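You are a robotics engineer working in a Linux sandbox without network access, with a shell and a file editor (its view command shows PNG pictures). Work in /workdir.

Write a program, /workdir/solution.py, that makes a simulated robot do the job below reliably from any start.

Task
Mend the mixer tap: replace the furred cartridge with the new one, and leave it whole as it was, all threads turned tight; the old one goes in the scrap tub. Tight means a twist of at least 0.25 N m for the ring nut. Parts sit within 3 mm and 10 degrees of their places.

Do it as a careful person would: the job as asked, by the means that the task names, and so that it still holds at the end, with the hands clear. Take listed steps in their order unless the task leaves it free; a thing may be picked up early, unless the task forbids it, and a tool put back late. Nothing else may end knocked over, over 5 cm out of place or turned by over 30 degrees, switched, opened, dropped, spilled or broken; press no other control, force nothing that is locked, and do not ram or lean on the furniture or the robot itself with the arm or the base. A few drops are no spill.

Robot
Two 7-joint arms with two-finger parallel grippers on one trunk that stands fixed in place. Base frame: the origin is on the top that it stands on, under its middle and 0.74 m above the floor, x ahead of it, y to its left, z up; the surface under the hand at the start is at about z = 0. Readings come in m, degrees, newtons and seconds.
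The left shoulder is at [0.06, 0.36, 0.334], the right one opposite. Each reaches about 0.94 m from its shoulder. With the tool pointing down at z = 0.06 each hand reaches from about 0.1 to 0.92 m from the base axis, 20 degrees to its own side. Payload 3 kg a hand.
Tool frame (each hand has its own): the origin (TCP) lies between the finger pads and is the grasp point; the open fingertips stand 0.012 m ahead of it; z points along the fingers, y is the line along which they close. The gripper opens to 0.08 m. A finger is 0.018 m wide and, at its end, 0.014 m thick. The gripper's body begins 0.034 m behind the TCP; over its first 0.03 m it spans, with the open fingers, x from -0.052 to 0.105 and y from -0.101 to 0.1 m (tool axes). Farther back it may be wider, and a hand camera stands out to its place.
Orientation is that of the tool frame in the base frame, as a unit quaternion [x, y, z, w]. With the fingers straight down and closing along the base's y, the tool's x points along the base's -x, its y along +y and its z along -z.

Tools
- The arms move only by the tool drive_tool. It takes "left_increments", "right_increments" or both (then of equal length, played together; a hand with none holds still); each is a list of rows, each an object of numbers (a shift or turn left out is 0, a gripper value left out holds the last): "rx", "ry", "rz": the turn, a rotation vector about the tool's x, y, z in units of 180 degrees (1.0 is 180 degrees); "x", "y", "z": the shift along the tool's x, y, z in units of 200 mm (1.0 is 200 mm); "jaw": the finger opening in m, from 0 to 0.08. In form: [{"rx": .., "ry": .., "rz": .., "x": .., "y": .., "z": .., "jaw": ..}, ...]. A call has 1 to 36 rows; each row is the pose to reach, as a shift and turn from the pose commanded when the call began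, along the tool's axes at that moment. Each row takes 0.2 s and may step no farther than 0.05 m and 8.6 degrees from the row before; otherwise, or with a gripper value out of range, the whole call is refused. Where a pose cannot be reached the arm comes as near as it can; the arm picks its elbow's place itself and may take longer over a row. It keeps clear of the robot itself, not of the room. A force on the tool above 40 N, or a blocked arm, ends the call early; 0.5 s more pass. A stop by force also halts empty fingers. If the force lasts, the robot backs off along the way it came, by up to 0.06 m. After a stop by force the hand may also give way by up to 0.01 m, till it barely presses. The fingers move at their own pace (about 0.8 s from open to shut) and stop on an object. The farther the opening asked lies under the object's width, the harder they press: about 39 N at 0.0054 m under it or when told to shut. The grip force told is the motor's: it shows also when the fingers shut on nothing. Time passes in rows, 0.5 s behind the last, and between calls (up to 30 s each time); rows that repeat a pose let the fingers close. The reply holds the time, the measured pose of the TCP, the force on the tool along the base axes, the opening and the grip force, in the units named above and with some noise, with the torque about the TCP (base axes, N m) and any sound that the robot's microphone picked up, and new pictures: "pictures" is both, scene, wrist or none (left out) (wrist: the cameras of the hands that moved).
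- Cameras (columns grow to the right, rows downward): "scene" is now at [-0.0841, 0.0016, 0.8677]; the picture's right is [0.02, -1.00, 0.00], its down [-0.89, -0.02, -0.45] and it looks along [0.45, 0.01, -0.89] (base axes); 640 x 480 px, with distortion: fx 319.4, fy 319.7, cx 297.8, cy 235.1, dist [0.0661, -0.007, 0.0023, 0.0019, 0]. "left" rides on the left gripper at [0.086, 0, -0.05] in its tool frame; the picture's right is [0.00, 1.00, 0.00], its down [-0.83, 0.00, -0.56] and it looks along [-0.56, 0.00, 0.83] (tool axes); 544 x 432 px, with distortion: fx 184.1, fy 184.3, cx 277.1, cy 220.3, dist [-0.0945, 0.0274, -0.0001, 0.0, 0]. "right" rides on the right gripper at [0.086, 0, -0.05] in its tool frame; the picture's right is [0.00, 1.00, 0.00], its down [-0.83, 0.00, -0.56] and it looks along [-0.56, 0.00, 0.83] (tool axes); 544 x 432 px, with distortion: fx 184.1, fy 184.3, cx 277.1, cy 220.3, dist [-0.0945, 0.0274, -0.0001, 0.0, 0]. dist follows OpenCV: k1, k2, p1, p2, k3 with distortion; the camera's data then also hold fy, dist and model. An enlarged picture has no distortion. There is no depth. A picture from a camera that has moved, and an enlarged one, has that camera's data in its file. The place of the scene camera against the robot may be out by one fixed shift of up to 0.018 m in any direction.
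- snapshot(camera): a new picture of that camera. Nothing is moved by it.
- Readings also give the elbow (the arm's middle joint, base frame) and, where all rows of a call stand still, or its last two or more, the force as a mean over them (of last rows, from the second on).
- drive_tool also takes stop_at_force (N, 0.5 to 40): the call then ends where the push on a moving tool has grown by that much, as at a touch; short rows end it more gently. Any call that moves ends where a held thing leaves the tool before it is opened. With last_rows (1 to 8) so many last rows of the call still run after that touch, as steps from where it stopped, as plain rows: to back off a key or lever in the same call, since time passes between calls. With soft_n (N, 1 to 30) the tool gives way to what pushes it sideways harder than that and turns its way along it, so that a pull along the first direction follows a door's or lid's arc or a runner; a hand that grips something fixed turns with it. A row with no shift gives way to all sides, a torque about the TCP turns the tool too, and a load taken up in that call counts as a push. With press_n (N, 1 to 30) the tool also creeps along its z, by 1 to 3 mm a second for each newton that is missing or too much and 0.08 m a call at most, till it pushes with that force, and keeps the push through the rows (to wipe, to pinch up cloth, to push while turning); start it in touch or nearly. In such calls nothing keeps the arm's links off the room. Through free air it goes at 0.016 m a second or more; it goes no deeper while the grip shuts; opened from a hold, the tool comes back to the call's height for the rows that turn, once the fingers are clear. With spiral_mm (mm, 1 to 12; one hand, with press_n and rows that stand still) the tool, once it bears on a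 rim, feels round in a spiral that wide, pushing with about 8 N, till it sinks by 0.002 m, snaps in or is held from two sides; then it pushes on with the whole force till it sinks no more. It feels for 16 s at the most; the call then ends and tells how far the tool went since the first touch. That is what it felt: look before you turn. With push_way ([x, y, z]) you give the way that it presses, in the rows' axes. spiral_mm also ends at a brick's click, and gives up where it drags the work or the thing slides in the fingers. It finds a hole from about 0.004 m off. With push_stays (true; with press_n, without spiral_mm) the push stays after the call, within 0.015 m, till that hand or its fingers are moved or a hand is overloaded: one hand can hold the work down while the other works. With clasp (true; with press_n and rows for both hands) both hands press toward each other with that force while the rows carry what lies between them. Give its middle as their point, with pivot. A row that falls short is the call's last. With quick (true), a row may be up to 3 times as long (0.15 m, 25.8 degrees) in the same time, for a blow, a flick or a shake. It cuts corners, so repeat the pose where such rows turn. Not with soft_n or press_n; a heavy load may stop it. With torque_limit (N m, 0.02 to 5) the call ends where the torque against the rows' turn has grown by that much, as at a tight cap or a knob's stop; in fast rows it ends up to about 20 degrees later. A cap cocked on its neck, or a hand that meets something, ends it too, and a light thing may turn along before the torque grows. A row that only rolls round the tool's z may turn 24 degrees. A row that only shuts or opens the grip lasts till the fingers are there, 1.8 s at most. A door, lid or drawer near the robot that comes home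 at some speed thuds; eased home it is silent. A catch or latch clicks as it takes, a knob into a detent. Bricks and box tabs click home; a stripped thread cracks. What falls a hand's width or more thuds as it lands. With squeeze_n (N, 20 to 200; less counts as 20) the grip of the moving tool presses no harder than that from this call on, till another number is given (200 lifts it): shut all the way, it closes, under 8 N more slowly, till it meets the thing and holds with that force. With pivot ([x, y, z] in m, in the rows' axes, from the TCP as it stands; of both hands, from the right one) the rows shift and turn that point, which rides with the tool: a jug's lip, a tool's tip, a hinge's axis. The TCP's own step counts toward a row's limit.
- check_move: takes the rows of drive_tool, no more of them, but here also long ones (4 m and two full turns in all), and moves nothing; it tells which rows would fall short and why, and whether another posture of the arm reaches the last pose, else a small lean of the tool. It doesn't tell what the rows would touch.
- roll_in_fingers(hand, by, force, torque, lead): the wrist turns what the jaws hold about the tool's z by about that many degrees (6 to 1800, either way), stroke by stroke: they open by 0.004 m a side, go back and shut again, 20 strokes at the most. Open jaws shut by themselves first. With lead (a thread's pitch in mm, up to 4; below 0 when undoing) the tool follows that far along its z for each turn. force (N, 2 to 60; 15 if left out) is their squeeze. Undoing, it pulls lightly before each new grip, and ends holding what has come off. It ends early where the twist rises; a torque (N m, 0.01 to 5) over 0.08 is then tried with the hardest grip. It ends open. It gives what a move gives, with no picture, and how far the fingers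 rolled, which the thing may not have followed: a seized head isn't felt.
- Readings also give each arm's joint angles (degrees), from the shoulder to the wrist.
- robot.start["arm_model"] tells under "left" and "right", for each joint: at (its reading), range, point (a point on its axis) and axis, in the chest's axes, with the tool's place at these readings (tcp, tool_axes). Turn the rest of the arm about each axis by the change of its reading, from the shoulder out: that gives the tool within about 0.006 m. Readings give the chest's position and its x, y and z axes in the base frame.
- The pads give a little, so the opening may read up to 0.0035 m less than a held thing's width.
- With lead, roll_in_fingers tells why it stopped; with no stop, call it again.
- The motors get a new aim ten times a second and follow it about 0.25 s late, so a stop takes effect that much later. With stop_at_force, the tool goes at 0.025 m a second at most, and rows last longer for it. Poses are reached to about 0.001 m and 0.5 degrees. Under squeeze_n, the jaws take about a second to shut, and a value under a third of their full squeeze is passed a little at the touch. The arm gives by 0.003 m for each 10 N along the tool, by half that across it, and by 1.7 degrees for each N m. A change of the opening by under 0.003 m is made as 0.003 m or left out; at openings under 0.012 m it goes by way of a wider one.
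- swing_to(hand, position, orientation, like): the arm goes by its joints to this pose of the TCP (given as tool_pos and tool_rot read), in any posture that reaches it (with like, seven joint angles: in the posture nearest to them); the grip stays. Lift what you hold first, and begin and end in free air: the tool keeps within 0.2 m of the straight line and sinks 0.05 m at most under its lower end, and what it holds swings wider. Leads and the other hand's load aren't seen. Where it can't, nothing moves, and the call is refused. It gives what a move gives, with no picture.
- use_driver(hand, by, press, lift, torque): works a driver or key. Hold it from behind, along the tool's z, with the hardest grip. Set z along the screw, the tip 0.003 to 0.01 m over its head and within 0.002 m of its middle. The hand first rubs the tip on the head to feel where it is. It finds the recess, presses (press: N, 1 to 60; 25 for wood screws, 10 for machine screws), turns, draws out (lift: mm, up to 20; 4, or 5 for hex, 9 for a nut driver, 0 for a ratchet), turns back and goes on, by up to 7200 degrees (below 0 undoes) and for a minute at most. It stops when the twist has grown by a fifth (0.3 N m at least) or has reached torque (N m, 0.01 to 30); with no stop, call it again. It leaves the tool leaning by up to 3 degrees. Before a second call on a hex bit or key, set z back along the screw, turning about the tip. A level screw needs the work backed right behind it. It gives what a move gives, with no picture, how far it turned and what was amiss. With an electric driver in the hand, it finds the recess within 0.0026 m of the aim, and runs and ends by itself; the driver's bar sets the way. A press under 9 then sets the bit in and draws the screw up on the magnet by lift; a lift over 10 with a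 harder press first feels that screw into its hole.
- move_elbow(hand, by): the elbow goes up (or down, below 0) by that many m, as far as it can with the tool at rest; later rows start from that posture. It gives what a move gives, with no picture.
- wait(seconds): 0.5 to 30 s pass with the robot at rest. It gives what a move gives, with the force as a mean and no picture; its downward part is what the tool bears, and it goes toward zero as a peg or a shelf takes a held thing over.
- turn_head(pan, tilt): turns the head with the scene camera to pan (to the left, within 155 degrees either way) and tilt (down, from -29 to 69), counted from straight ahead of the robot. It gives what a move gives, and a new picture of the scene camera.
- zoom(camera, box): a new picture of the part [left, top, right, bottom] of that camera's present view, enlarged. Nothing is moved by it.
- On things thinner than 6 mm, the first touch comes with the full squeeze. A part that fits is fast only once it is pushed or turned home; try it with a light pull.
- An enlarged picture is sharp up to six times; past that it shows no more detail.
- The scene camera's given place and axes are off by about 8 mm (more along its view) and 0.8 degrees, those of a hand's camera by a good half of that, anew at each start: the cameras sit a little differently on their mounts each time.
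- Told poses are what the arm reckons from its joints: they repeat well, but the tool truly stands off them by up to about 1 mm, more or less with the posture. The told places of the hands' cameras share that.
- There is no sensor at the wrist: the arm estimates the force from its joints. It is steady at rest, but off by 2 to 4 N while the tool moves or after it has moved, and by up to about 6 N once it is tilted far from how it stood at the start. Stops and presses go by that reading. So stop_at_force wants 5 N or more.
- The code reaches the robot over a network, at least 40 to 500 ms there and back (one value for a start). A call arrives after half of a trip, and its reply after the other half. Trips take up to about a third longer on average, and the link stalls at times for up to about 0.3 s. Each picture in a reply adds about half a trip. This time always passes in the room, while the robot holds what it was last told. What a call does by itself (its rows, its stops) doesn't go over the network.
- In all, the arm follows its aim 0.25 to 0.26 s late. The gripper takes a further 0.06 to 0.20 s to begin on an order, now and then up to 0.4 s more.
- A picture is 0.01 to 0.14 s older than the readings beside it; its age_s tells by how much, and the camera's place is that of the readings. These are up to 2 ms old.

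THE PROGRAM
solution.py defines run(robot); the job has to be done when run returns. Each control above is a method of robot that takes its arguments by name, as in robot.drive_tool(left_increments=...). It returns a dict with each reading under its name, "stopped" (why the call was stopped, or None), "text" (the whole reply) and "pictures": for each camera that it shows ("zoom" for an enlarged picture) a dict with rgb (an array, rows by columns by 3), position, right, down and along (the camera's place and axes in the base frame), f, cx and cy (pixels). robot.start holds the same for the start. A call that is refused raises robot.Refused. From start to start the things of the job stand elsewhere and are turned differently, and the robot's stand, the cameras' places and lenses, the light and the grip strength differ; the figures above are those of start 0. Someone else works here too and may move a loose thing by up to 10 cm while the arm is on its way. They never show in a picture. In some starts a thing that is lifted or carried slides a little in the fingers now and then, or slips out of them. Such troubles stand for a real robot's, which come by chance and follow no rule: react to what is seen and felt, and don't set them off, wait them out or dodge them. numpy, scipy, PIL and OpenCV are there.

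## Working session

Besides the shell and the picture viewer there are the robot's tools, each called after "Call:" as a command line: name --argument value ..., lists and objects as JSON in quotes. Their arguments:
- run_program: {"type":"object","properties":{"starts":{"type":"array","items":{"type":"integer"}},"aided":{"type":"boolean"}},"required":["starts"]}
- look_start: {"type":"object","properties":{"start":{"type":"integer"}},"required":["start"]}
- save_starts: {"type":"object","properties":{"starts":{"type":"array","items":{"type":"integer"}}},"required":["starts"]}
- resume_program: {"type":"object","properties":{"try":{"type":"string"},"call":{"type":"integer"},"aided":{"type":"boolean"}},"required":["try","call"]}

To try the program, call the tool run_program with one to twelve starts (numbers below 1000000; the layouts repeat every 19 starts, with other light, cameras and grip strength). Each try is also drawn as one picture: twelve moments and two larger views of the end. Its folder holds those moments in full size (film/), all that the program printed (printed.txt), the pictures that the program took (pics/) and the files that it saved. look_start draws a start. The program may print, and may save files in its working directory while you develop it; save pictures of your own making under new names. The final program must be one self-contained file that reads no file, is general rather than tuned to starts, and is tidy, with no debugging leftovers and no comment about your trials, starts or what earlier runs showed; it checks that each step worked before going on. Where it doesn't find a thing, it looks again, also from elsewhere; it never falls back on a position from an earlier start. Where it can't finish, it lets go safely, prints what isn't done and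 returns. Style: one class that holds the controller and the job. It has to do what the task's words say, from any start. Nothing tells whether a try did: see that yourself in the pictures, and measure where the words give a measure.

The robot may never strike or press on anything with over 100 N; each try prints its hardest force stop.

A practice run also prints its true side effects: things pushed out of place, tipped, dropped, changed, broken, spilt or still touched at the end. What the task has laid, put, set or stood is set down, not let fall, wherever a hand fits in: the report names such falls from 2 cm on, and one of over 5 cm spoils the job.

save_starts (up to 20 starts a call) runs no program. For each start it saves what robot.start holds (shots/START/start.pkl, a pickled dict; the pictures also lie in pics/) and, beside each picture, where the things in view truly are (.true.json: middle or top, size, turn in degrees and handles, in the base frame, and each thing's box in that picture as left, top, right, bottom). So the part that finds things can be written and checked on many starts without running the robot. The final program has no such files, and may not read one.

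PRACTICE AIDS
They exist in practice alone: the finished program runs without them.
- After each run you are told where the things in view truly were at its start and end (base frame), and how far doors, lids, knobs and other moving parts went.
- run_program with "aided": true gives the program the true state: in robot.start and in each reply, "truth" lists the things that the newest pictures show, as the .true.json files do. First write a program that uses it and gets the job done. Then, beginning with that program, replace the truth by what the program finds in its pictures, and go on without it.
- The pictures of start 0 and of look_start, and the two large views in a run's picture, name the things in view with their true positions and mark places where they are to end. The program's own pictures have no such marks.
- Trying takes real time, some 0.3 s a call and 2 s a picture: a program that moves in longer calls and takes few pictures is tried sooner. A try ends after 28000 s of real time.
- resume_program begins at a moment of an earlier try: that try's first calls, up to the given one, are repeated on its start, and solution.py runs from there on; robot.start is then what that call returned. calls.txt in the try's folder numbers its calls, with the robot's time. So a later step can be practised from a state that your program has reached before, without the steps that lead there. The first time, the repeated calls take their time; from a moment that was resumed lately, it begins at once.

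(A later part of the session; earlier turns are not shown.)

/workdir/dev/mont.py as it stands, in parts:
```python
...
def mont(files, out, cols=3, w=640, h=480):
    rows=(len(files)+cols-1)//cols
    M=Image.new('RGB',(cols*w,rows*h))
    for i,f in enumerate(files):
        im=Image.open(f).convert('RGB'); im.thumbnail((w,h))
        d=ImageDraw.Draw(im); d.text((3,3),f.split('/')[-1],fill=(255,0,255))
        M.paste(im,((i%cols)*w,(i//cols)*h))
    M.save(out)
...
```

```bash
cd /workdir; cat > dev/meas.py <<'EOF'
import json, glob, numpy as np, cv2
from PIL import Image
from scipy.spatial.transform import Rotation as Rot
from scipy import ndimage as ndi
np.set_printoptions(precision=4, suppress=True, linewidth=200)
def load(run, n):
    f=glob.glob(f'/workdir/runs/{run}*start0/pics/{n:03d}_*.png')[0]
    j=json.load(open(f[:-4]+'.json')); A=np.array([j['right'],j['down'],j['along']]).T
    pos=np.array(j['position'])+A@np.array([3.3944,5.4955,-6.7693])/1000+[.0003,.0003,0]
    return dict(rgb=np.array(Image.open(f).convert('RGB')), pos=pos, A=A@Rot.from_rotvec([-0.1007,0.2074,-0.2125],degrees=True).as_matrix(), f=j['f'], c=np.array([j['cx'],j['cy']]), dist=j.get('dist'))
def proj(p,P):
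    c=(P-p['pos'])@p['A']; u=c[...,:2]/c[...,2:]
    if p['dist']:
        r2=(u**2).sum(-1,keepdims=True); u=u*(1+p['dist'][0]*r2+p['dist'][1]*r2**2)
    return u*p['f']+p['c']
def grads(p):
    im=cv2.GaussianBlur(p['rgb'].astype(np.float32),(0,0),1.0)
    return cv2.Sobel(im,-1,1,0)/8, cv2.Sobel(im,-1,0,1)/8
def hough(pics, xy, rs, zs, top=10):
    th=np.linspace(0,2*np.pi,120,endpoint=False); S=np.zeros((len(zs),len(rs)))
    for p in pics:
        gx,gy=grads(p)
        for i,z in enumerate(zs):
            P=np.stack([xy[0]+rs[:,None]*np.cos(th),xy[1]+rs[:,None]*np.sin(th),np.full((len(rs),120),z)],-1)
            uv=proj(p,P).astype(np.float32); t=np.roll(uv,-1,1)-np.roll(uv,1,1); t/=np.linalg.norm(t,axis=-1,keepdims=True)
            a=cv2.remap(gx,uv[...,0],uv[...,1],cv2.INTER_LINEAR); b=cv2.remap(gy,uv[...,0],uv[...,1],cv2.INTER_LINEAR)
            n=np.linalg.norm(a*t[...,1:]-b*t[...,:1],axis=-1); g=np.linalg.norm(a*t[...,:1]+b*t[...,1:],axis=-1)
            e=np.maximum(n-g,0); S[i]+=(e/(e+6)).mean(1)/len(pics)
    pk=(S==ndi.maximum_filter(S,(9,7)))
    o=sorted(((S[i,j],rs[j],zs[i]) for i,j in zip(*np.nonzero(pk))),reverse=True)[:top]
    return ' '.join(f'(r{r*1000:.1f} z{z*1000:.1f} {s:.2f})' for s,r,z in o)
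if __name__=='__main__':
    T=(.305,.2); R=lambda a,b:np.arange(a,b,.1)/1000
    print('handle',hough([load('015',n) for n in (7,9,12,26,28,30,37,40)],T,R(15,30),R(140,196)))
    print('dome',hough([load('007',74),load('006',22),load('007',61)],T,R(10,30),R(112,160)))
    print('nut',hough([load('008',101),load('008',103)],T,R(10,30),R(112,160),14))
    print('collar',hough([load('011',n) for n in (169,171,174,176)],T,R(15,30),R(105,140),14))
    print('old',hough([load('011',n) for n in (143,145)],T,R(8,20),R(125,160)))
    print('ring',hough([load('006',36),load('007',53)],T,R(5,14),R(150,166)))
EOF
python3 dev/meas.py
```

```text
handle (r20.0 z191.8 0.65) (r23.1 z188.9 0.50) (r21.8 z185.4 0.21) (r27.9 z149.0 0.21) (r27.9 z149.5 0.21) (r22.6 z159.4 0.20) (r23.8 z180.6 0.19) (r22.9 z182.2 0.19) (r24.0 z179.2 0.18) (r22.6 z183.2 0.18)
dome (r15.4 z157.1 0.73) (r12.5 z156.8 0.68) (r13.8 z159.2 0.52) (r25.0 z154.0 0.48) (r12.1 z153.1 0.44) (r14.2 z154.3 0.43) (r11.4 z154.6 0.41) (r12.8 z151.5 0.39) (r12.1 z151.6 0.38) (r12.1 z150.4 0.37)
nut (r12.5 z157.1 0.58) (r24.3 z146.5 0.55) (r13.2 z146.6 0.43) (r12.6 z146.3 0.43) (r11.6 z158.1 0.42) (r24.6 z130.4 0.41) (r24.5 z123.3 0.39) (r24.7 z132.5 0.39) (r24.4 z131.8 0.37) (r27.5 z123.3 0.37) (r13.5 z148.7 0.34) (r23.4 z129.0 0.34) (r12.7 z151.3 0.31) (r14.2 z159.8 0.28)
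collar (r18.0 z138.8 0.66) (r19.0 z139.9 0.64) (r24.4 z130.0 0.61) (r20.2 z139.8 0.60) (r27.5 z122.9 0.51) (r20.9 z130.5 0.43) (r24.4 z123.2 0.41) (r24.7 z123.8 0.40) (r21.1 z137.5 0.40) (r24.2 z122.3 0.40) (r17.8 z130.1 0.40) (r17.7 z123.7 0.39) (r21.0 z134.9 0.36) (r18.5 z135.6 0.35)
old (r17.7 z140.6 0.56) (r12.5 z157.2 0.53) (r16.9 z142.5 0.49) (r18.5 z141.6 0.49) (r17.4 z143.2 0.47) (r18.9 z140.3 0.45) (r16.7 z137.9 0.37) (r11.5 z158.2 0.36) (r19.7 z138.5 0.35) (r19.9 z140.1 0.34)
ring (r12.5 z156.8 0.42) (r12.4 z158.0 0.36) (r5.1 z165.9 0.35) (r11.0 z155.2 0.35) (r12.4 z154.0 0.34) (r13.8 z159.4 0.31) (r9.5 z151.1 0.27) (r11.2 z152.7 0.26) (r11.6 z151.9 0.23) (r8.9 z151.9 0.23)
```

```bash
cd /workdir; sed -i 's/\.192/.187/g' dev/cal.py; python3 dev/cal.py runs/015_start0/calib.pkl | grep -A1 "^\[0, 1, 2" | tail -1 > /tmp/o; cat /tmp/o; python3 - <<'EOF'
import re
o=open('/tmp/o').read()
rot,t,_=[[float(v) for v in m.split()] for m in re.findall(r'\[([^\]]*)\]',o)]
s=open('/workdir/dev/meas.py').read()
s=s.replace('[3.3944,5.4955,-6.7693]',str(t)).replace('[-0.1007,0.2074,-0.2125]',str(rot))
s=s.replace("R(150,166)))","R(150,166)))\n    print('ring table',hough([load('007',69)],(.4503,-.1398),R(5,14),R(-3,14)))\n    print('new',hough([load('012',183)],(.2985,.0498),R(8,20),R(-3,64)))\n    print('nut table',hough([load('011',139)],(.401,-.0278),R(10,27),R(-3,18)))\n    print('dome table',hough([load('008',96)],(.2199,-.0002),R(10,30),R(-3,38)))")
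open('/workdir/dev/meas.py','w').write(s)
EOF
python3 dev/meas.py
```

```text
  rot deg [-0.0999  0.2089 -0.2079] t mm [ 3.3957  2.6941 -2.6229] dots [-8.2982  3.7034 -8.2752 -4.3133] rms 0.1697142156413567
handle (r20.0 z186.8 0.65) (r23.1 z183.9 0.50) (r21.8 z180.4 0.21) (r27.9 z144.0 0.21) (r22.6 z154.5 0.20) (r23.8 z175.6 0.19) (r23.3 z175.9 0.19) (r22.9 z177.2 0.19) (r24.0 z174.3 0.19) (r22.5 z178.2 0.18)
dome (r15.4 z152.1 0.72) (r12.5 z151.8 0.68) (r13.8 z154.2 0.52) (r25.0 z149.0 0.48) (r12.1 z148.2 0.44) (r14.2 z149.3 0.43) (r11.4 z149.6 0.41) (r12.8 z146.6 0.39) (r12.1 z146.6 0.38) (r12.1 z145.4 0.37)
nut (r12.5 z152.1 0.58) (r24.3 z141.5 0.56) (r13.2 z141.6 0.44) (r12.6 z141.3 0.43) (r11.6 z153.1 0.43) (r24.6 z125.4 0.41) (r24.5 z118.3 0.39) (r24.7 z127.5 0.39) (r27.5 z118.2 0.37) (r24.4 z126.8 0.37) (r13.4 z143.7 0.34) (r23.4 z124.0 0.34) (r12.7 z146.3 0.31) (r14.2 z154.8 0.28)
collar (r18.0 z133.8 0.66) (r19.0 z134.9 0.65) (r24.4 z125.1 0.61) (r20.2 z135.0 0.60) (r27.5 z118.0 0.51) (r19.4 z136.2 0.51) (r20.9 z125.6 0.43) (r24.4 z118.2 0.41) (r21.1 z132.5 0.40) (r24.2 z117.5 0.40) (r17.8 z125.1 0.40) (r17.7 z118.7 0.39) (r18.2 z137.3 0.37) (r18.5 z130.6 0.36)
old (r17.7 z135.5 0.57) (r12.5 z152.1 0.54) (r16.9 z137.6 0.49) (r18.5 z136.6 0.49) (r18.9 z137.1 0.49) (r17.4 z138.2 0.47) (r18.9 z135.2 0.46) (r11.5 z153.2 0.37) (r16.6 z132.8 0.37) (r19.7 z133.4 0.36)
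ring (r5.1 z162.9 0.42) (r12.5 z151.8 0.42) (r5.0 z161.5 0.41) (r6.6 z162.7 0.40) (r12.4 z153.0 0.37) (r12.3 z162.7 0.36) (r11.0 z150.2 0.35) (r5.0 z165.5 0.35) (r5.1 z164.4 0.34) (r5.9 z163.3 0.33)
ring table (r6.7 z10.0 0.47) (r12.2 z10.1 0.43) (r13.4 z2.0 0.34) (r9.1 z13.7 0.32) (r12.0 z-0.4 0.29) (r11.3 z-1.6 0.25) (r10.7 z-2.6 0.24) (r9.8 z6.2 0.24) (r6.4 z1.3 0.23) (r12.0 z3.6 0.19)
new (r12.6 z56.7 0.51) (r12.8 z42.3 0.49) (r11.9 z40.1 0.46) (r16.9 z41.8 0.42) (r11.6 z58.0 0.40) (r17.6 z40.3 0.37) (r17.5 z1.1 0.35) (r12.9 z46.0 0.33) (r17.0 z17.4 0.31) (r9.7 z36.3 0.31)
nut table (r11.6 z12.1 0.43) (r12.7 z14.4 0.39) (r25.6 z13.3 0.34) (r25.2 z13.9 0.34) (r26.2 z12.6 0.32) (r23.7 z15.1 0.32) (r23.7 z-2.0 0.32) (r25.1 z1.2 0.29) (r10.7 z10.7 0.29) (r14.2 z9.0 0.25)
dome table (r15.4 z34.2 0.83) (r25.0 z31.3 0.78) (r27.2 z-1.5 0.45) (r27.8 z26.3 0.43) (r14.9 z32.9 0.42) (r14.3 z35.7 0.40) (r28.3 z27.7 0.39) (r22.6 z27.0 0.34) (r12.6 z29.3 0.34) (r28.0 z1.1 0.34)
```

```bash
cd /workdir; ls; ls dev runs 2>/dev/null | head -80; cat dev/xlib.py; cat dev/mk.sh
```

```text
dev
pics
runs
shots
solution.py
start0
dev:
cal.py
e1.py
e10.py
e11.py
e12.py
e2.py
e3.py
e4.py
e5.py
e6.py
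e7.py
e8.py
e9.py
meas.py
mk.sh
mont.py
xlib.py

runs:
002_start0
003_start0
004_start0
005_start0
006_start0
007_start0
008_start0
009_start0
010_start0
011_start0
012_start0
013_start0
014_start0
015_start0
015_start1
015_start5
import numpy as np, pickle, cv2, os
from PIL import Image
from scipy.spatial.transform import Rotation as Rot
np.set_printoptions(precision=4, suppress=True, linewidth=200)

def down(yaw, pitch=0.0):
    R = Rot.from_euler('z', yaw, degrees=True).as_matrix() @ np.diag([-1., 1., -1.])
    return R @ Rot.from_euler('y', pitch, degrees=True).as_matrix()

class X:
    def __init__(s, robot):
        s.r = robot; s.last = robot.start; s.n = 0; s.truth = {}
        s.note(robot.start)
        s.cmd = {h: s.pose(h) for h in ('left','right')}
    def note(s, r):
        if 'left_tool_pos' in r or 'right_tool_pos' in r:
            s.last = {**s.last, **r}
        for t in r.get('truth', []) or []:
            s.truth[t['name']] = t
        return r
    def pose(s, h):
        return np.array(s.last[h+'_tool_pos']), Rot.from_quat(s.last[h+'_tool_rot']).as_matrix()
    def yaw(s, h):
        R = s.pose(h)[1]; return np.degrees(np.arctan2(-R[1,0], -R[0,0]))
    def show(s, h, tag='', r=None):
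        l = s.last
        print(f"[{tag}] t={l['time_s']} p={l[h+'_tool_pos']} yaw={s.yaw(h):.1f} z={s.pose(h)[1][:,2]} F={l[h+'_wrist_force']} M={l[h+'_moment']} w={l[h+'_gripper_width']} g={l[h+'_grasp_force']} ")
        if r is not None:
            extra=[x for x in r["text"].split("\n") if not x.startswith(("right joints allow","left joints allow",'left_','right_','chest','head pan','time_s'))]
            if extra: print('      ', [e.replace("; the commanded pose now lies on the row's line, as far along as the tool got",'').replace('the force on the tool changed by as much as was asked','force') for e in extra])
    def rows(s, h, pos, R=None, jaw=None, step=0.03, astep=8.0, hold=0):
        p0, R0 = s.cmd[h]
        if pos is None: pos = p0
        d = R0.T @ (np.array(pos) - p0)
        rv = np.zeros(3) if R is None else Rot.from_matrix(R0.T @ R).as_rotvec(degrees=True)
        n = max(1, int(np.ceil(max(np.linalg.norm(d)/step, np.linalg.norm(rv)/astep)-1e-6)))
        out = []
        for i in list(range(1, n+1)) + [n]*hold:
            a = i/n
            row = dict(x=d[0]*a/.2, y=d[1]*a/.2, z=d[2]*a/.2, rx=rv[0]*a/180, ry=rv[1]*a/180, rz=rv[2]*a/180)
            if jaw is not None: row['jaw'] = jaw
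            out.append({k: float(v) for k, v in row.items()})
        return out
    def sync(s, h): s.cmd[h] = s.pose(h)
    def move(s, h, pos, R=None, jaw=None, step=0.03, astep=8.0, hold=0, tag='move', quiet=False, **kw):
        while True:
            rows = s.rows(h, pos, R, jaw, step, astep, hold)
            r = s.note(s.r.drive_tool(**{h+'_increments': rows[:36]}, **kw))
            w = rows[:36][-1]; p0, R0 = s.cmd[h]
            s.cmd[h] = (p0+R0@np.array([w['x'],w['y'],w['z']])*.2, R0@Rot.from_rotvec(np.array([w['rx'],w['ry'],w['rz']])*np.pi).as_matrix())
            if 'press_n' in kw or 'soft_n' in kw: s.sync(h)
            elif r['stopped']:
                p1, R1 = s.cmd[h]; u = p1-p0; L = np.linalg.norm(u)
                if L > 1e-4:
                    a = np.clip((s.pose(h)[0]-p0)@u/L**2, -1, 1)
                    s.cmd[h] = (p0+a*u, R0@Rot.from_rotvec(a*Rot.from_matrix(R0.T@R1).as_rotvec()).as_matrix())
                else: s.sync(h)
            if not quiet or r['stopped']: s.show(h, tag, r)
            if 'out of reach' in r['text'] or 'passed its limit' in r['text']:
                s.show(h, 'ABORT', r); raise SystemExit
            if len(rows) <= 36 or r['stopped']: return r
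    def turn(s, h, by, astep=20):
        n = int(np.ceil(abs(by)/astep))
        r = s.note(s.r.drive_tool(**{h+'_increments': [dict(rz=-by*(i+1)/n/180) for i in range(n)]}))
        s.cmd[h] = (s.cmd[h][0], s.cmd[h][1]@Rot.from_euler('z', -by, degrees=True).as_matrix())
        s.show(h, 'turn', r)
    def rel(s, h, d, **kw):
        return s.move(h, s.cmd[h][0]+np.array(d), **kw)
    def jaw(s, h, w, n=1, **kw):
        r = s.note(s.r.drive_tool(**{h+'_increments': [dict(jaw=w)]*n}, **kw)); s.show(h, 'jaw', r); return r
    def call(s, name, h, **kw):
        r = s.note(getattr(s.r, name)(**kw)); s.show(h, name, r)
        if name != 'wait': s.sync(h)
        return r
    def snap(s, cam):
        r = s.note(s.r.snapshot(camera=cam)); s.pic = r['pictures'][cam]; return r['pictures'][cam]
    def cam(s, h):
        p, R = s.pose(h)
        ax = np.array([[0,1,0],[-.828,0,-.5607],[-.5607,0,.828]])
        return dict(position=p+R@np.array([.086,0,-.05]), right=R@ax[0], down=R@ax[1], along=R@ax[2], f=184.1, fy=184.3, cx=277.1, cy=220.3, dist=np.array([-0.0945,0.0274,0,0,0]))
    def zoom_at(s, cam, P, half, c=None):
        if c is None: c = s.cam(cam) if cam != 'scene' else s.scene
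        uv, dep = project(c, P)
        hw = max(half*c['f']/dep, 36)
        W,H = (640,480) if cam=='scene' else (544,432)
        box = [uv[0]-hw*W/H, uv[1]-hw, uv[0]+hw*W/H, uv[1]+hw]
        box = [int(np.clip(b,0,m)) for b,m in zip(box,(W,H,W,H))]
        r = s.note(s.r.zoom(camera=cam, box=box))
        return r['pictures']['zoom']
    def prt(s, *names):
        for k,v in s.truth.items():
            if not names or any(n in k for n in names): print('   T', k, v.get('centre'), v['size'], 'yaw', v['yaw'], 'tilt', v.get('tilt'), v.get('foot_top_z'))

def project(c, P):
    d = np.array(P, float) - c['position']
    z = d@c['along']; x = d@c['right']/z; y = d@c['down']/z
    if 'dist' in c:
        k1,k2,p1,p2,k3 = c['dist']; r2 = x*x+y*y; g = 1+k1*r2+k2*r2*r2+k3*r2**3
        x, y = x*g+2*p1*x*y+p2*(r2+2*x*x), y*g+p1*(r2+2*y*y)+2*p2*x*y
    return np.stack([c['cx']+c['f']*x, c['cy']+c.get('fy',c['f'])*y],-1), z

def put(x, h, P, z, yaw=0, jaw=.08, top=.24):
    p = x.cmd[h][0]
    x.move(h, [p[0],p[1],max(top,p[2])], quiet=True)
    x.move(h, [P[0],P[1],top], down(yaw), quiet=True)
    x.move(h, [P[0],P[1],z+.008], quiet=True)
    x.move(h, [P[0],P[1],z-.005], step=.002, stop_at_force=5, tag='put')
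    x.jaw(h, jaw)
    x.move(h, [P[0],P[1],z+.05], quiet=True)
def goto(x, h, P, yaw=0, top=.24, **kw):
    p = x.cmd[h][0]
    x.move(h, [p[0],p[1],max(top,p[2])], quiet=True)
    x.move(h, [P[0],P[1],max(top,P[2])], down(yaw), quiet=True, **kw)
    x.move(h, P)
#!/bin/bash
cat /workdir/dev/xlib.py /workdir/dev/$1.py > /workdir/solution.py
```

```bash
cd /workdir; cat dev/cal.py; cat dev/meas.py; cat dev/mont.py
```

```text
import pickle, sys, numpy as np, cv2
from scipy.spatial.transform import Rotation as Rot
from scipy.optimize import least_squares
np.set_printoptions(precision=4, suppress=True, linewidth=200)
def proj(p,P):
    c=(P-p['position'])@axes(p); return c[...,:2]/c[...,2:]*p['f']+[p['cx'],p['cy']]
def dots(pic,T):
    res=.0001; g=np.arange(-300,301)*res
    P=np.stack([*np.meshgrid(T[0]+g,T[1]+g),np.full((601,601),.187)],-1)
    uv=proj(pic,P).astype(np.float32)
    im=cv2.remap(pic['rgb'].astype(np.float32),uv[...,0],uv[...,1],cv2.INTER_LINEAR,borderMode=cv2.BORDER_REPLICATE)+10
    r,gr,b=im.transpose(2,0,1)
    k=np.hypot(*np.mgrid[-40:41,-40:41])*res
    ker=(k<.0023)/(k<.0023).sum()-((k>.003)&(k<.004))/((k>.003)&(k<.004)).sum()
    out=[]
    for ch,lin in ((np.log(r/gr),r-gr),(np.log(b/r),b-r)):
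        s=cv2.filter2D(ch,-1,ker.astype(np.float32)); 
        if out:
            d=np.hypot(*(np.mgrid[:601,:601]-np.array(out[0][::-1])[:,None,None]))*res; s[abs(d-.008)>.0015]=-1
        j,i=np.unravel_index(s.argmax(),s.shape)
        w=lin[j-40:j+41,i-40:i+41]; lo=np.median(w[(k>.0032)&(k<.004)]); hi=np.median(w[k<.0018])
        w=np.clip(((w-lo)/(hi-lo)-.25)/.5,0,1)*(k<.0035)
        yy,xx=np.mgrid[-40:41,-40:41]
        out.append([i+(w*xx).sum()/w.sum(),j+(w*yy).sum()/w.sum()])
    out=np.array(out)
    return proj(pic,np.c_[T[:2]+(out-300)*res,[.187,.187]])
def axes(p): return np.array([p['right'],p['down'],p['along']]).T
def solve(log, uv, idx, zfix=.187, verbose=True):
    def res(v, idx=idx):
        dR=Rot.from_rotvec(v[:3]).as_matrix(); dt=v[3:6]
        P=np.array([[v[6],v[7],zfix],[v[8],v[9],zfix]]); o=[]
        for i in idx:
            p=log[i]['pic']; A=axes(p); c=(P-p['position']-A@dt)@(A@dR)
            o.append(((c[:,:2]/c[:,2:]-(uv[i]-[p['cx'],p['cy']])/p['f'])*c[:,2:]).ravel()*1000)
        return np.concatenate(o)
    T=log[0]['T']
    s=least_squares(res,np.r_[np.zeros(6),T[0],T[1],T[0],T[1]])
    return s.x, res(s.x, range(len(log))).reshape(-1,4)
if __name__=='__main__':
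    d=pickle.load(open(sys.argv[1],'rb')); log=d['log']
    for l in log: l['T']=d['T']
    uv=[dots(l['pic'],d['T']) for l in log]
    for l in log[::4]:
        R=Rot.from_quat(l['rot']).as_matrix(); print('mount', R.T@(l['pic']['position']-l['pos']), (R.T@axes(l['pic']))[:,2], l['pic']['f'], l['pic']['rgb'].shape)
    for idx in (range(len(log)), [0,2,3,4,5,9,14], [1,2,3,7,9,14],[0,2,9,14,15],[0,2,3,9,10,14,15]):
        v,r=solve(log,uv,list(idx))
        print(list(idx),'\n  rot deg',np.degrees(v[:3]),'t mm',v[3:6]*1000,'dots',(v[6:].reshape(2,2)-d['T'][:2]).ravel()*1000,'rms',r.std())
        if len(idx)>10: print(r.round(2))
import json, glob, numpy as np, cv2
from PIL import Image
from scipy.spatial.transform import Rotation as Rot
from scipy import ndimage as ndi
np.set_printoptions(precision=4, suppress=True, linewidth=200)
def load(run, n):
    f=glob.glob(f'/workdir/runs/{run}*start0/pics/{n:03d}_*.png')[0]
    j=json.load(open(f[:-4]+'.json')); A=np.array([j['right'],j['down'],j['along']]).T
    pos=np.array(j['position'])+A@np.array([3.3957, 2.6941, -2.6229])/1000+[.0003,.0003,0]
    return dict(rgb=np.array(Image.open(f).convert('RGB')), pos=pos, A=A@Rot.from_rotvec([-0.0999, 0.2089, -0.2079],degrees=True).as_matrix(), f=j['f'], c=np.array([j['cx'],j['cy']]), dist=j.get('dist'))
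def proj(p,P):
    c=(P-p['pos'])@p['A']; u=c[...,:2]/c[...,2:]
    if p['dist']:
        r2=(u**2).sum(-1,keepdims=True); u=u*(1+p['dist'][0]*r2+p['dist'][1]*r2**2)
    return u*p['f']+p['c']
def grads(p):
    im=cv2.GaussianBlur(p['rgb'].astype(np.float32),(0,0),1.0)
    return cv2.Sobel(im,-1,1,0)/8, cv2.Sobel(im,-1,0,1)/8
def hough(pics, xy, rs, zs, top=10):
    th=np.linspace(0,2*np.pi,120,endpoint=False); S=np.zeros((len(zs),len(rs)))
    for p in pics:
        gx,gy=grads(p)
        for i,z in enumerate(zs):
            P=np.stack([xy[0]+rs[:,None]*np.cos(th),xy[1]+rs[:,None]*np.sin(th),np.full((len(rs),120),z)],-1)
            uv=proj(p,P).astype(np.float32); t=np.roll(uv,-1,1)-np.roll(uv,1,1); t/=np.linalg.norm(t,axis=-1,keepdims=True)
            a=cv2.remap(gx,uv[...,0],uv[...,1],cv2.INTER_LINEAR); b=cv2.remap(gy,uv[...,0],uv[...,1],cv2.INTER_LINEAR)
            n=np.linalg.norm(a*t[...,1:]-b*t[...,:1],axis=-1); g=np.linalg.norm(a*t[...,:1]+b*t[...,1:],axis=-1)
            e=np.maximum(n-g,0); S[i]+=(e/(e+6)).mean(1)/len(pics)
    pk=(S==ndi.maximum_filter(S,(9,7)))
    o=sorted(((S[i,j],rs[j],zs[i]) for i,j in zip(*np.nonzero(pk))),reverse=True)[:top]
    return ' '.join(f'(r{r*1000:.1f} z{z*1000:.1f} {s:.2f})' for s,r,z in o)
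if __name__=='__main__':
    T=(.305,.2); R=lambda a,b:np.arange(a,b,.1)/1000
    print('handle',hough([load('015',n) for n in (7,9,12,26,28,30,37,40)],T,R(15,30),R(140,196)))
    print('dome',hough([load('007',74),load('006',22),load('007',61)],T,R(10,30),R(112,160)))
    print('nut',hough([load('008',101),load('008',103)],T,R(10,30),R(112,160),14))
    print('collar',hough([load('011',n) for n in (169,171,174,176)],T,R(15,30),R(105,140),14))
    print('old',hough([load('011',n) for n in (143,145)],T,R(8,20),R(125,160)))
    print('ring',hough([load('006',36),load('007',53)],T,R(5,14),R(150,166)))
    print('ring table',hough([load('007',69)],(.4503,-.1398),R(5,14),R(-3,14)))
    print('new',hough([load('012',183)],(.2985,.0498),R(8,20),R(-3,64)))
    print('nut table',hough([load('011',139)],(.401,-.0278),R(10,27),R(-3,18)))
    print('dome table',hough([load('008',96)],(.2199,-.0002),R(10,30),R(-3,38)))
import sys, glob, numpy as np
from PIL import Image, ImageDraw
def mont(files, out, cols=3, w=640, h=480):
    rows=(len(files)+cols-1)//cols
    M=Image.new('RGB',(cols*w,rows*h))
    for i,f in enumerate(files):
        im=Image.open(f).convert('RGB'); im.thumbnail((w,h))
        d=ImageDraw.Draw(im); d.text((3,3),f.split('/')[-1],fill=(255,0,255))
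        M.paste(im,((i%cols)*w,(i//cols)*h))
    M.save(out)
if __name__=='__main__':
    run=glob.glob(f'/workdir/runs/{sys.argv[1]}*')[0]
    fs=sorted(glob.glob(run+'/pics/*.png'))
    fs=[f for f in fs if not f.split('/')[-1].startswith('000')]
    a=int(sys.argv[2]) if len(sys.argv)>2 else 0
    b=int(sys.argv[3]) if len(sys.argv)>3 else 999
    cols=int(sys.argv[4]) if len(sys.argv)>4 else 3
    sc=float(sys.argv[5]) if len(sys.argv)>5 else 1
    fs=[f for f in fs if a<=int(f.split('/')[-1].split('_')[0])<=b]
    print([f.split('/')[-1] for f in fs])
    mont(fs,'/tmp/m.png',cols,int(640*sc),int(480*sc))
```

View /workdir/start0/pics/000_scene.png

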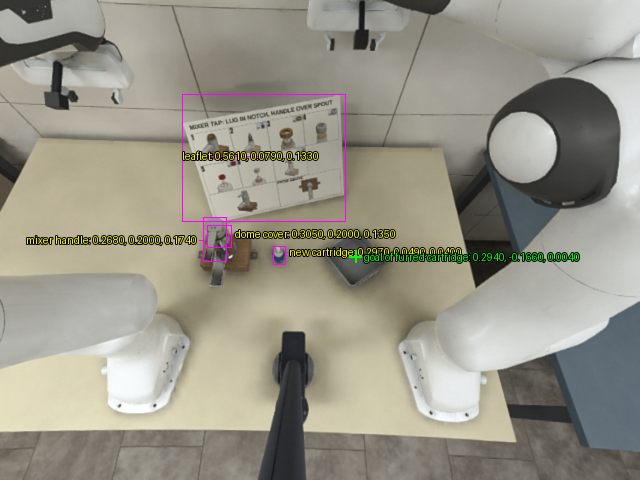

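```bash
cd /workdir; python3 - <<'E'
import sys; sys.path.insert(0,'dev')
from mont import mont
import glob
fs=[sorted(glob.glob(f'shots/{i}/pics/*scene.png'))[0] for i in range(19)]
mont(fs[:9],'/tmp/a.png',3); mont(fs[9:],'/tmp/b.png',3)
E
cat shots/0/pics/*scene.true.json; cat shots/0/pics/*scene.json; ls runs/012_start0 runs/012_start0/film; cat dev/e10.py dev/e11.py dev/e12.py
```

```text
{"time_s": 0.0, "things": [{"name": "new cartridge", "centre": [0.297, 0.049, 0.04], "size": [0.035, 0.037, 0.079], "yaw": -61.0, "tilt": 0, "foot_top_z": [0.0, 0.079], "box": [273, 246, 285, 264]}, {"name": "dome cover", "centre": [0.305, 0.2, 0.135], "size": [0.056, 0.056, 0.034], "yaw": -90.0, "tilt": 0, "foot_top_z": [0.118, 0.152], "box": [207, 225, 231, 247]}, {"name": "mixer handle", "centre": [0.268, 0.2, 0.174], "size": [0.046, 0.119, 0.036], "yaw": -90.0, "tilt": 0, "foot_top_z": [0.156, 0.192], "box": [203, 217, 226, 261]}, {"name": "scrap tub", "top": [0.294, -0.166, 0.004], "size": [0.114, 0.114], "yaw": -54.0}, {"name": "leaflet", "centre": [0.561, 0.079, 0.133], "size": [0.42, 0.193, 0.265], "yaw": -74.0, "tilt": 0, "foot_top_z": [0.0, 0.265], "box": [182, 94, 345, 221]}]}{"position": [-0.0841, 0.0016, 0.8677], "right": [0.0206, -0.9998, 0.0], "down": [-0.8917, -0.0184, -0.4522], "along": [0.4521, 0.0093, -0.8919], "f": 319.4, "cx": 297.8, "cy": 235.1, "fy": 319.7, "dist": [0.0661, -0.007, 0.0023, 0.0019, 0], "model": "radial", "age_s": 0.04}runs/012_start0:
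calls.txt
film
film.png
pics
printed.txt
solution.py

runs/012_start0/film:
00_230s.png
01_242s.png
02_256s.png
03_272s.png
04_289s.png
05_304s.png
06_304s.png
07_321s.png
08_360s.png
09_390s.png
10_420s.png
11_434s.png
def run(robot):
    x = X(robot); h='right'
    T = np.array([.305,.2,0])
    x.cmd[h]=(x.cmd[h][0], down(x.yaw(h)))
    x.move(h, T+[0,0,.142], down(10), hold=2)
    x.jaw(h,0,n=3)
    def cy():
        c=x.snap(h); r=c['right']; return np.degrees(np.arctan2(-r[0], r[1]))
    y0=cy()
    for i in range(1,15):
        x.move(h, None, down(10-0.3*i), hold=3, quiet=True)
        l=x.last; y=cy(); t=x.truth['ring nut']
        print(i, 'cmd', round(-.3*i,2), 'got', round(y-y0,2), l['right_moment'], l['right_wrist_force'], t['yaw'], [k for k in l['text'].split('\n') if 'heard' in k])
    x.jaw(h,.07)
    for tq in (0.8,1.2,2.0):
        x.call('roll_in_fingers', h, hand=h, by=60, force=30, lead=1.5, torque=tq); x.snap(h); x.prt('nut')
def run(robot):
    x = X(robot); h='right'
    T = np.array([.305,.2,0])
    x.cmd[h]=(x.cmd[h][0], down(x.yaw(h)))
    x.move(h, T+[0,0,.142], down(25), hold=2)
    x.jaw(h,0,n=3)
    def cy():
        c=x.snap(h); r=c['right']; return np.degrees(np.arctan2(-r[0], r[1]))
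    y0=cy()
    for a in (1,2,3,4,5,6,7,8,10,12,15,18,22,26):
        x.move(h, None, down(25-a), astep=1, hold=3, quiet=True)
        l=x.last; y=cy(); t=x.truth['ring nut']
        print('cmd', -a, 'got', round(y-y0,2), l['right_moment'], l['right_wrist_force'], t['yaw'], [k for k in l['text'].split('\n') if 'heard' in k])
    x.jaw(h,.075)
    x.move(h, None, down(0))
    D=np.array([.22,0,0])
    goto(x,h,D+[0,0,.025],jaw=.08); x.jaw(h,0,n=3)
    goto(x,h,T+[0,0,.185])
    x.move(h, T+[0,0,.135], step=.003, stop_at_force=6); x.snap(h); x.prt('dome')
    for i in range(5): x.rel(h,[0,0,-.002], step=.001, hold=2)
    x.snap(h); x.prt('dome')
    x.rel(h,[0,0,.004]); x.jaw(h,.08)
    D=np.array([.45,-.14,0])
    goto(x,h,D+[0,0,.013],jaw=.05); x.jaw(h,0,n=3)
    goto(x,h,T+[0,0,.19])
    x.move(h, T+[0,0,.16], step=.003, stop_at_force=6); x.snap(h); x.prt('stop ring')
    x.jaw(h,.04)
    D=np.array([.4505,-.22,0])
    goto(x,h,D+[0,0,.016],jaw=.04); x.jaw(h,0,n=3)
    goto(x,h,T+[0,0,.198])
    x.move(h, T+[0,0,.17], step=.003, stop_at_force=6); x.snap(h); x.prt('adapter')
    for i in range(6): x.rel(h,[0,0,-.002], step=.001, hold=2)
    x.snap(h); x.prt('adapter')
def run(robot):
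    x = X(robot); h='right'
    T = np.array(x.truth['dome cover']['centre']); T[2]=0
    x.cmd[h]=(x.cmd[h][0], down(0))
    x.move(h, [.35,-.15,.42], down(0), quiet=True)
    log=[]
    def view(off, z, yaw):
        x.move(h, T+down(yaw)@np.array([off[0],off[1],0])+[0,0,z], down(yaw), quiet=True, hold=1)
        pic=x.zoom_at(h, T+[-.005,0,.192], .035)
        log.append(dict(pic=pic, pos=x.last[h+'_tool_pos'], rot=x.last[h+'_tool_rot'], q=x.last[h+'_joint angles']))
    x.move(h, T+[0,0,.35], quiet=True)
    for off,z,yaw in [((0,0),.33,0),((0,0),.27,0),((0,0),.215,0),((-.07,0),.23,0),((-.02,.05),.23,0),((-.02,-.05),.23,0),
                      ((0,0),.215,-30),((0,0),.215,30),((0,0),.215,60),((0,0),.215,90),((-.07,0),.23,90),((0,0),.30,90),((0,0),.215,120),((0,0),.215,150),((0,0),.215,180),((0,0),.30,180),((0,0),.215,210),((0,0),.215,240)]:
        view(off,z,yaw)
    x.move(h, T+[0,0,.3], down(120), quiet=True); x.move(h, [.35,-.15,.3], down(0), quiet=True)
    fing=[]
    for w in (.08,.05,.02):
        x.jaw(h,w,n=2); fing.append((x.last[h+'_gripper_width'], x.snap(h), x.note(robot.zoom(camera=h, box=[150,220,400,400]))['pictures']['zoom']))
    pickle.dump(dict(T=T,log=log,fing=fing), open('calib.pkl','wb'))
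    if abs(T[0]-.305)+abs(T[1]-.2)>1e-3: return
    def chk(h,P,yaw):
        p0,R0=x.cmd[h]; rows=[]
        for Q in ([P[0],P[1],.3],P):
            d=R0.T@(np.array(Q)-p0)/.2; rows.append(dict(x=d[0],y=d[1],z=d[2],rz=-yaw/180))
        r=robot.check_move(**{h+'_increments':[{k:float(v) for k,v in w.items()} for w in rows]})
        return r
    r=chk('right',[.1,-.3,.06],0); print({k:v for k,v in r.items() if k!='truth'})
    for P in [(.173,-.158),(.18,-.174),(.154,-.136),(.131,-.062),(.112,.016),(.14,-.027),(.168,.101),(.202,.187),(.369,-.256),(.308,-.241),(.235,-.148),(.3,-.36)]:
        print(P, round(np.hypot(P[0]-.06,P[1]+.36),3), ''.join('o' if 'every row is in reach' in chk('right',[*P,.06],a)['text'] else '.' for a in range(-90,271,30)))
```

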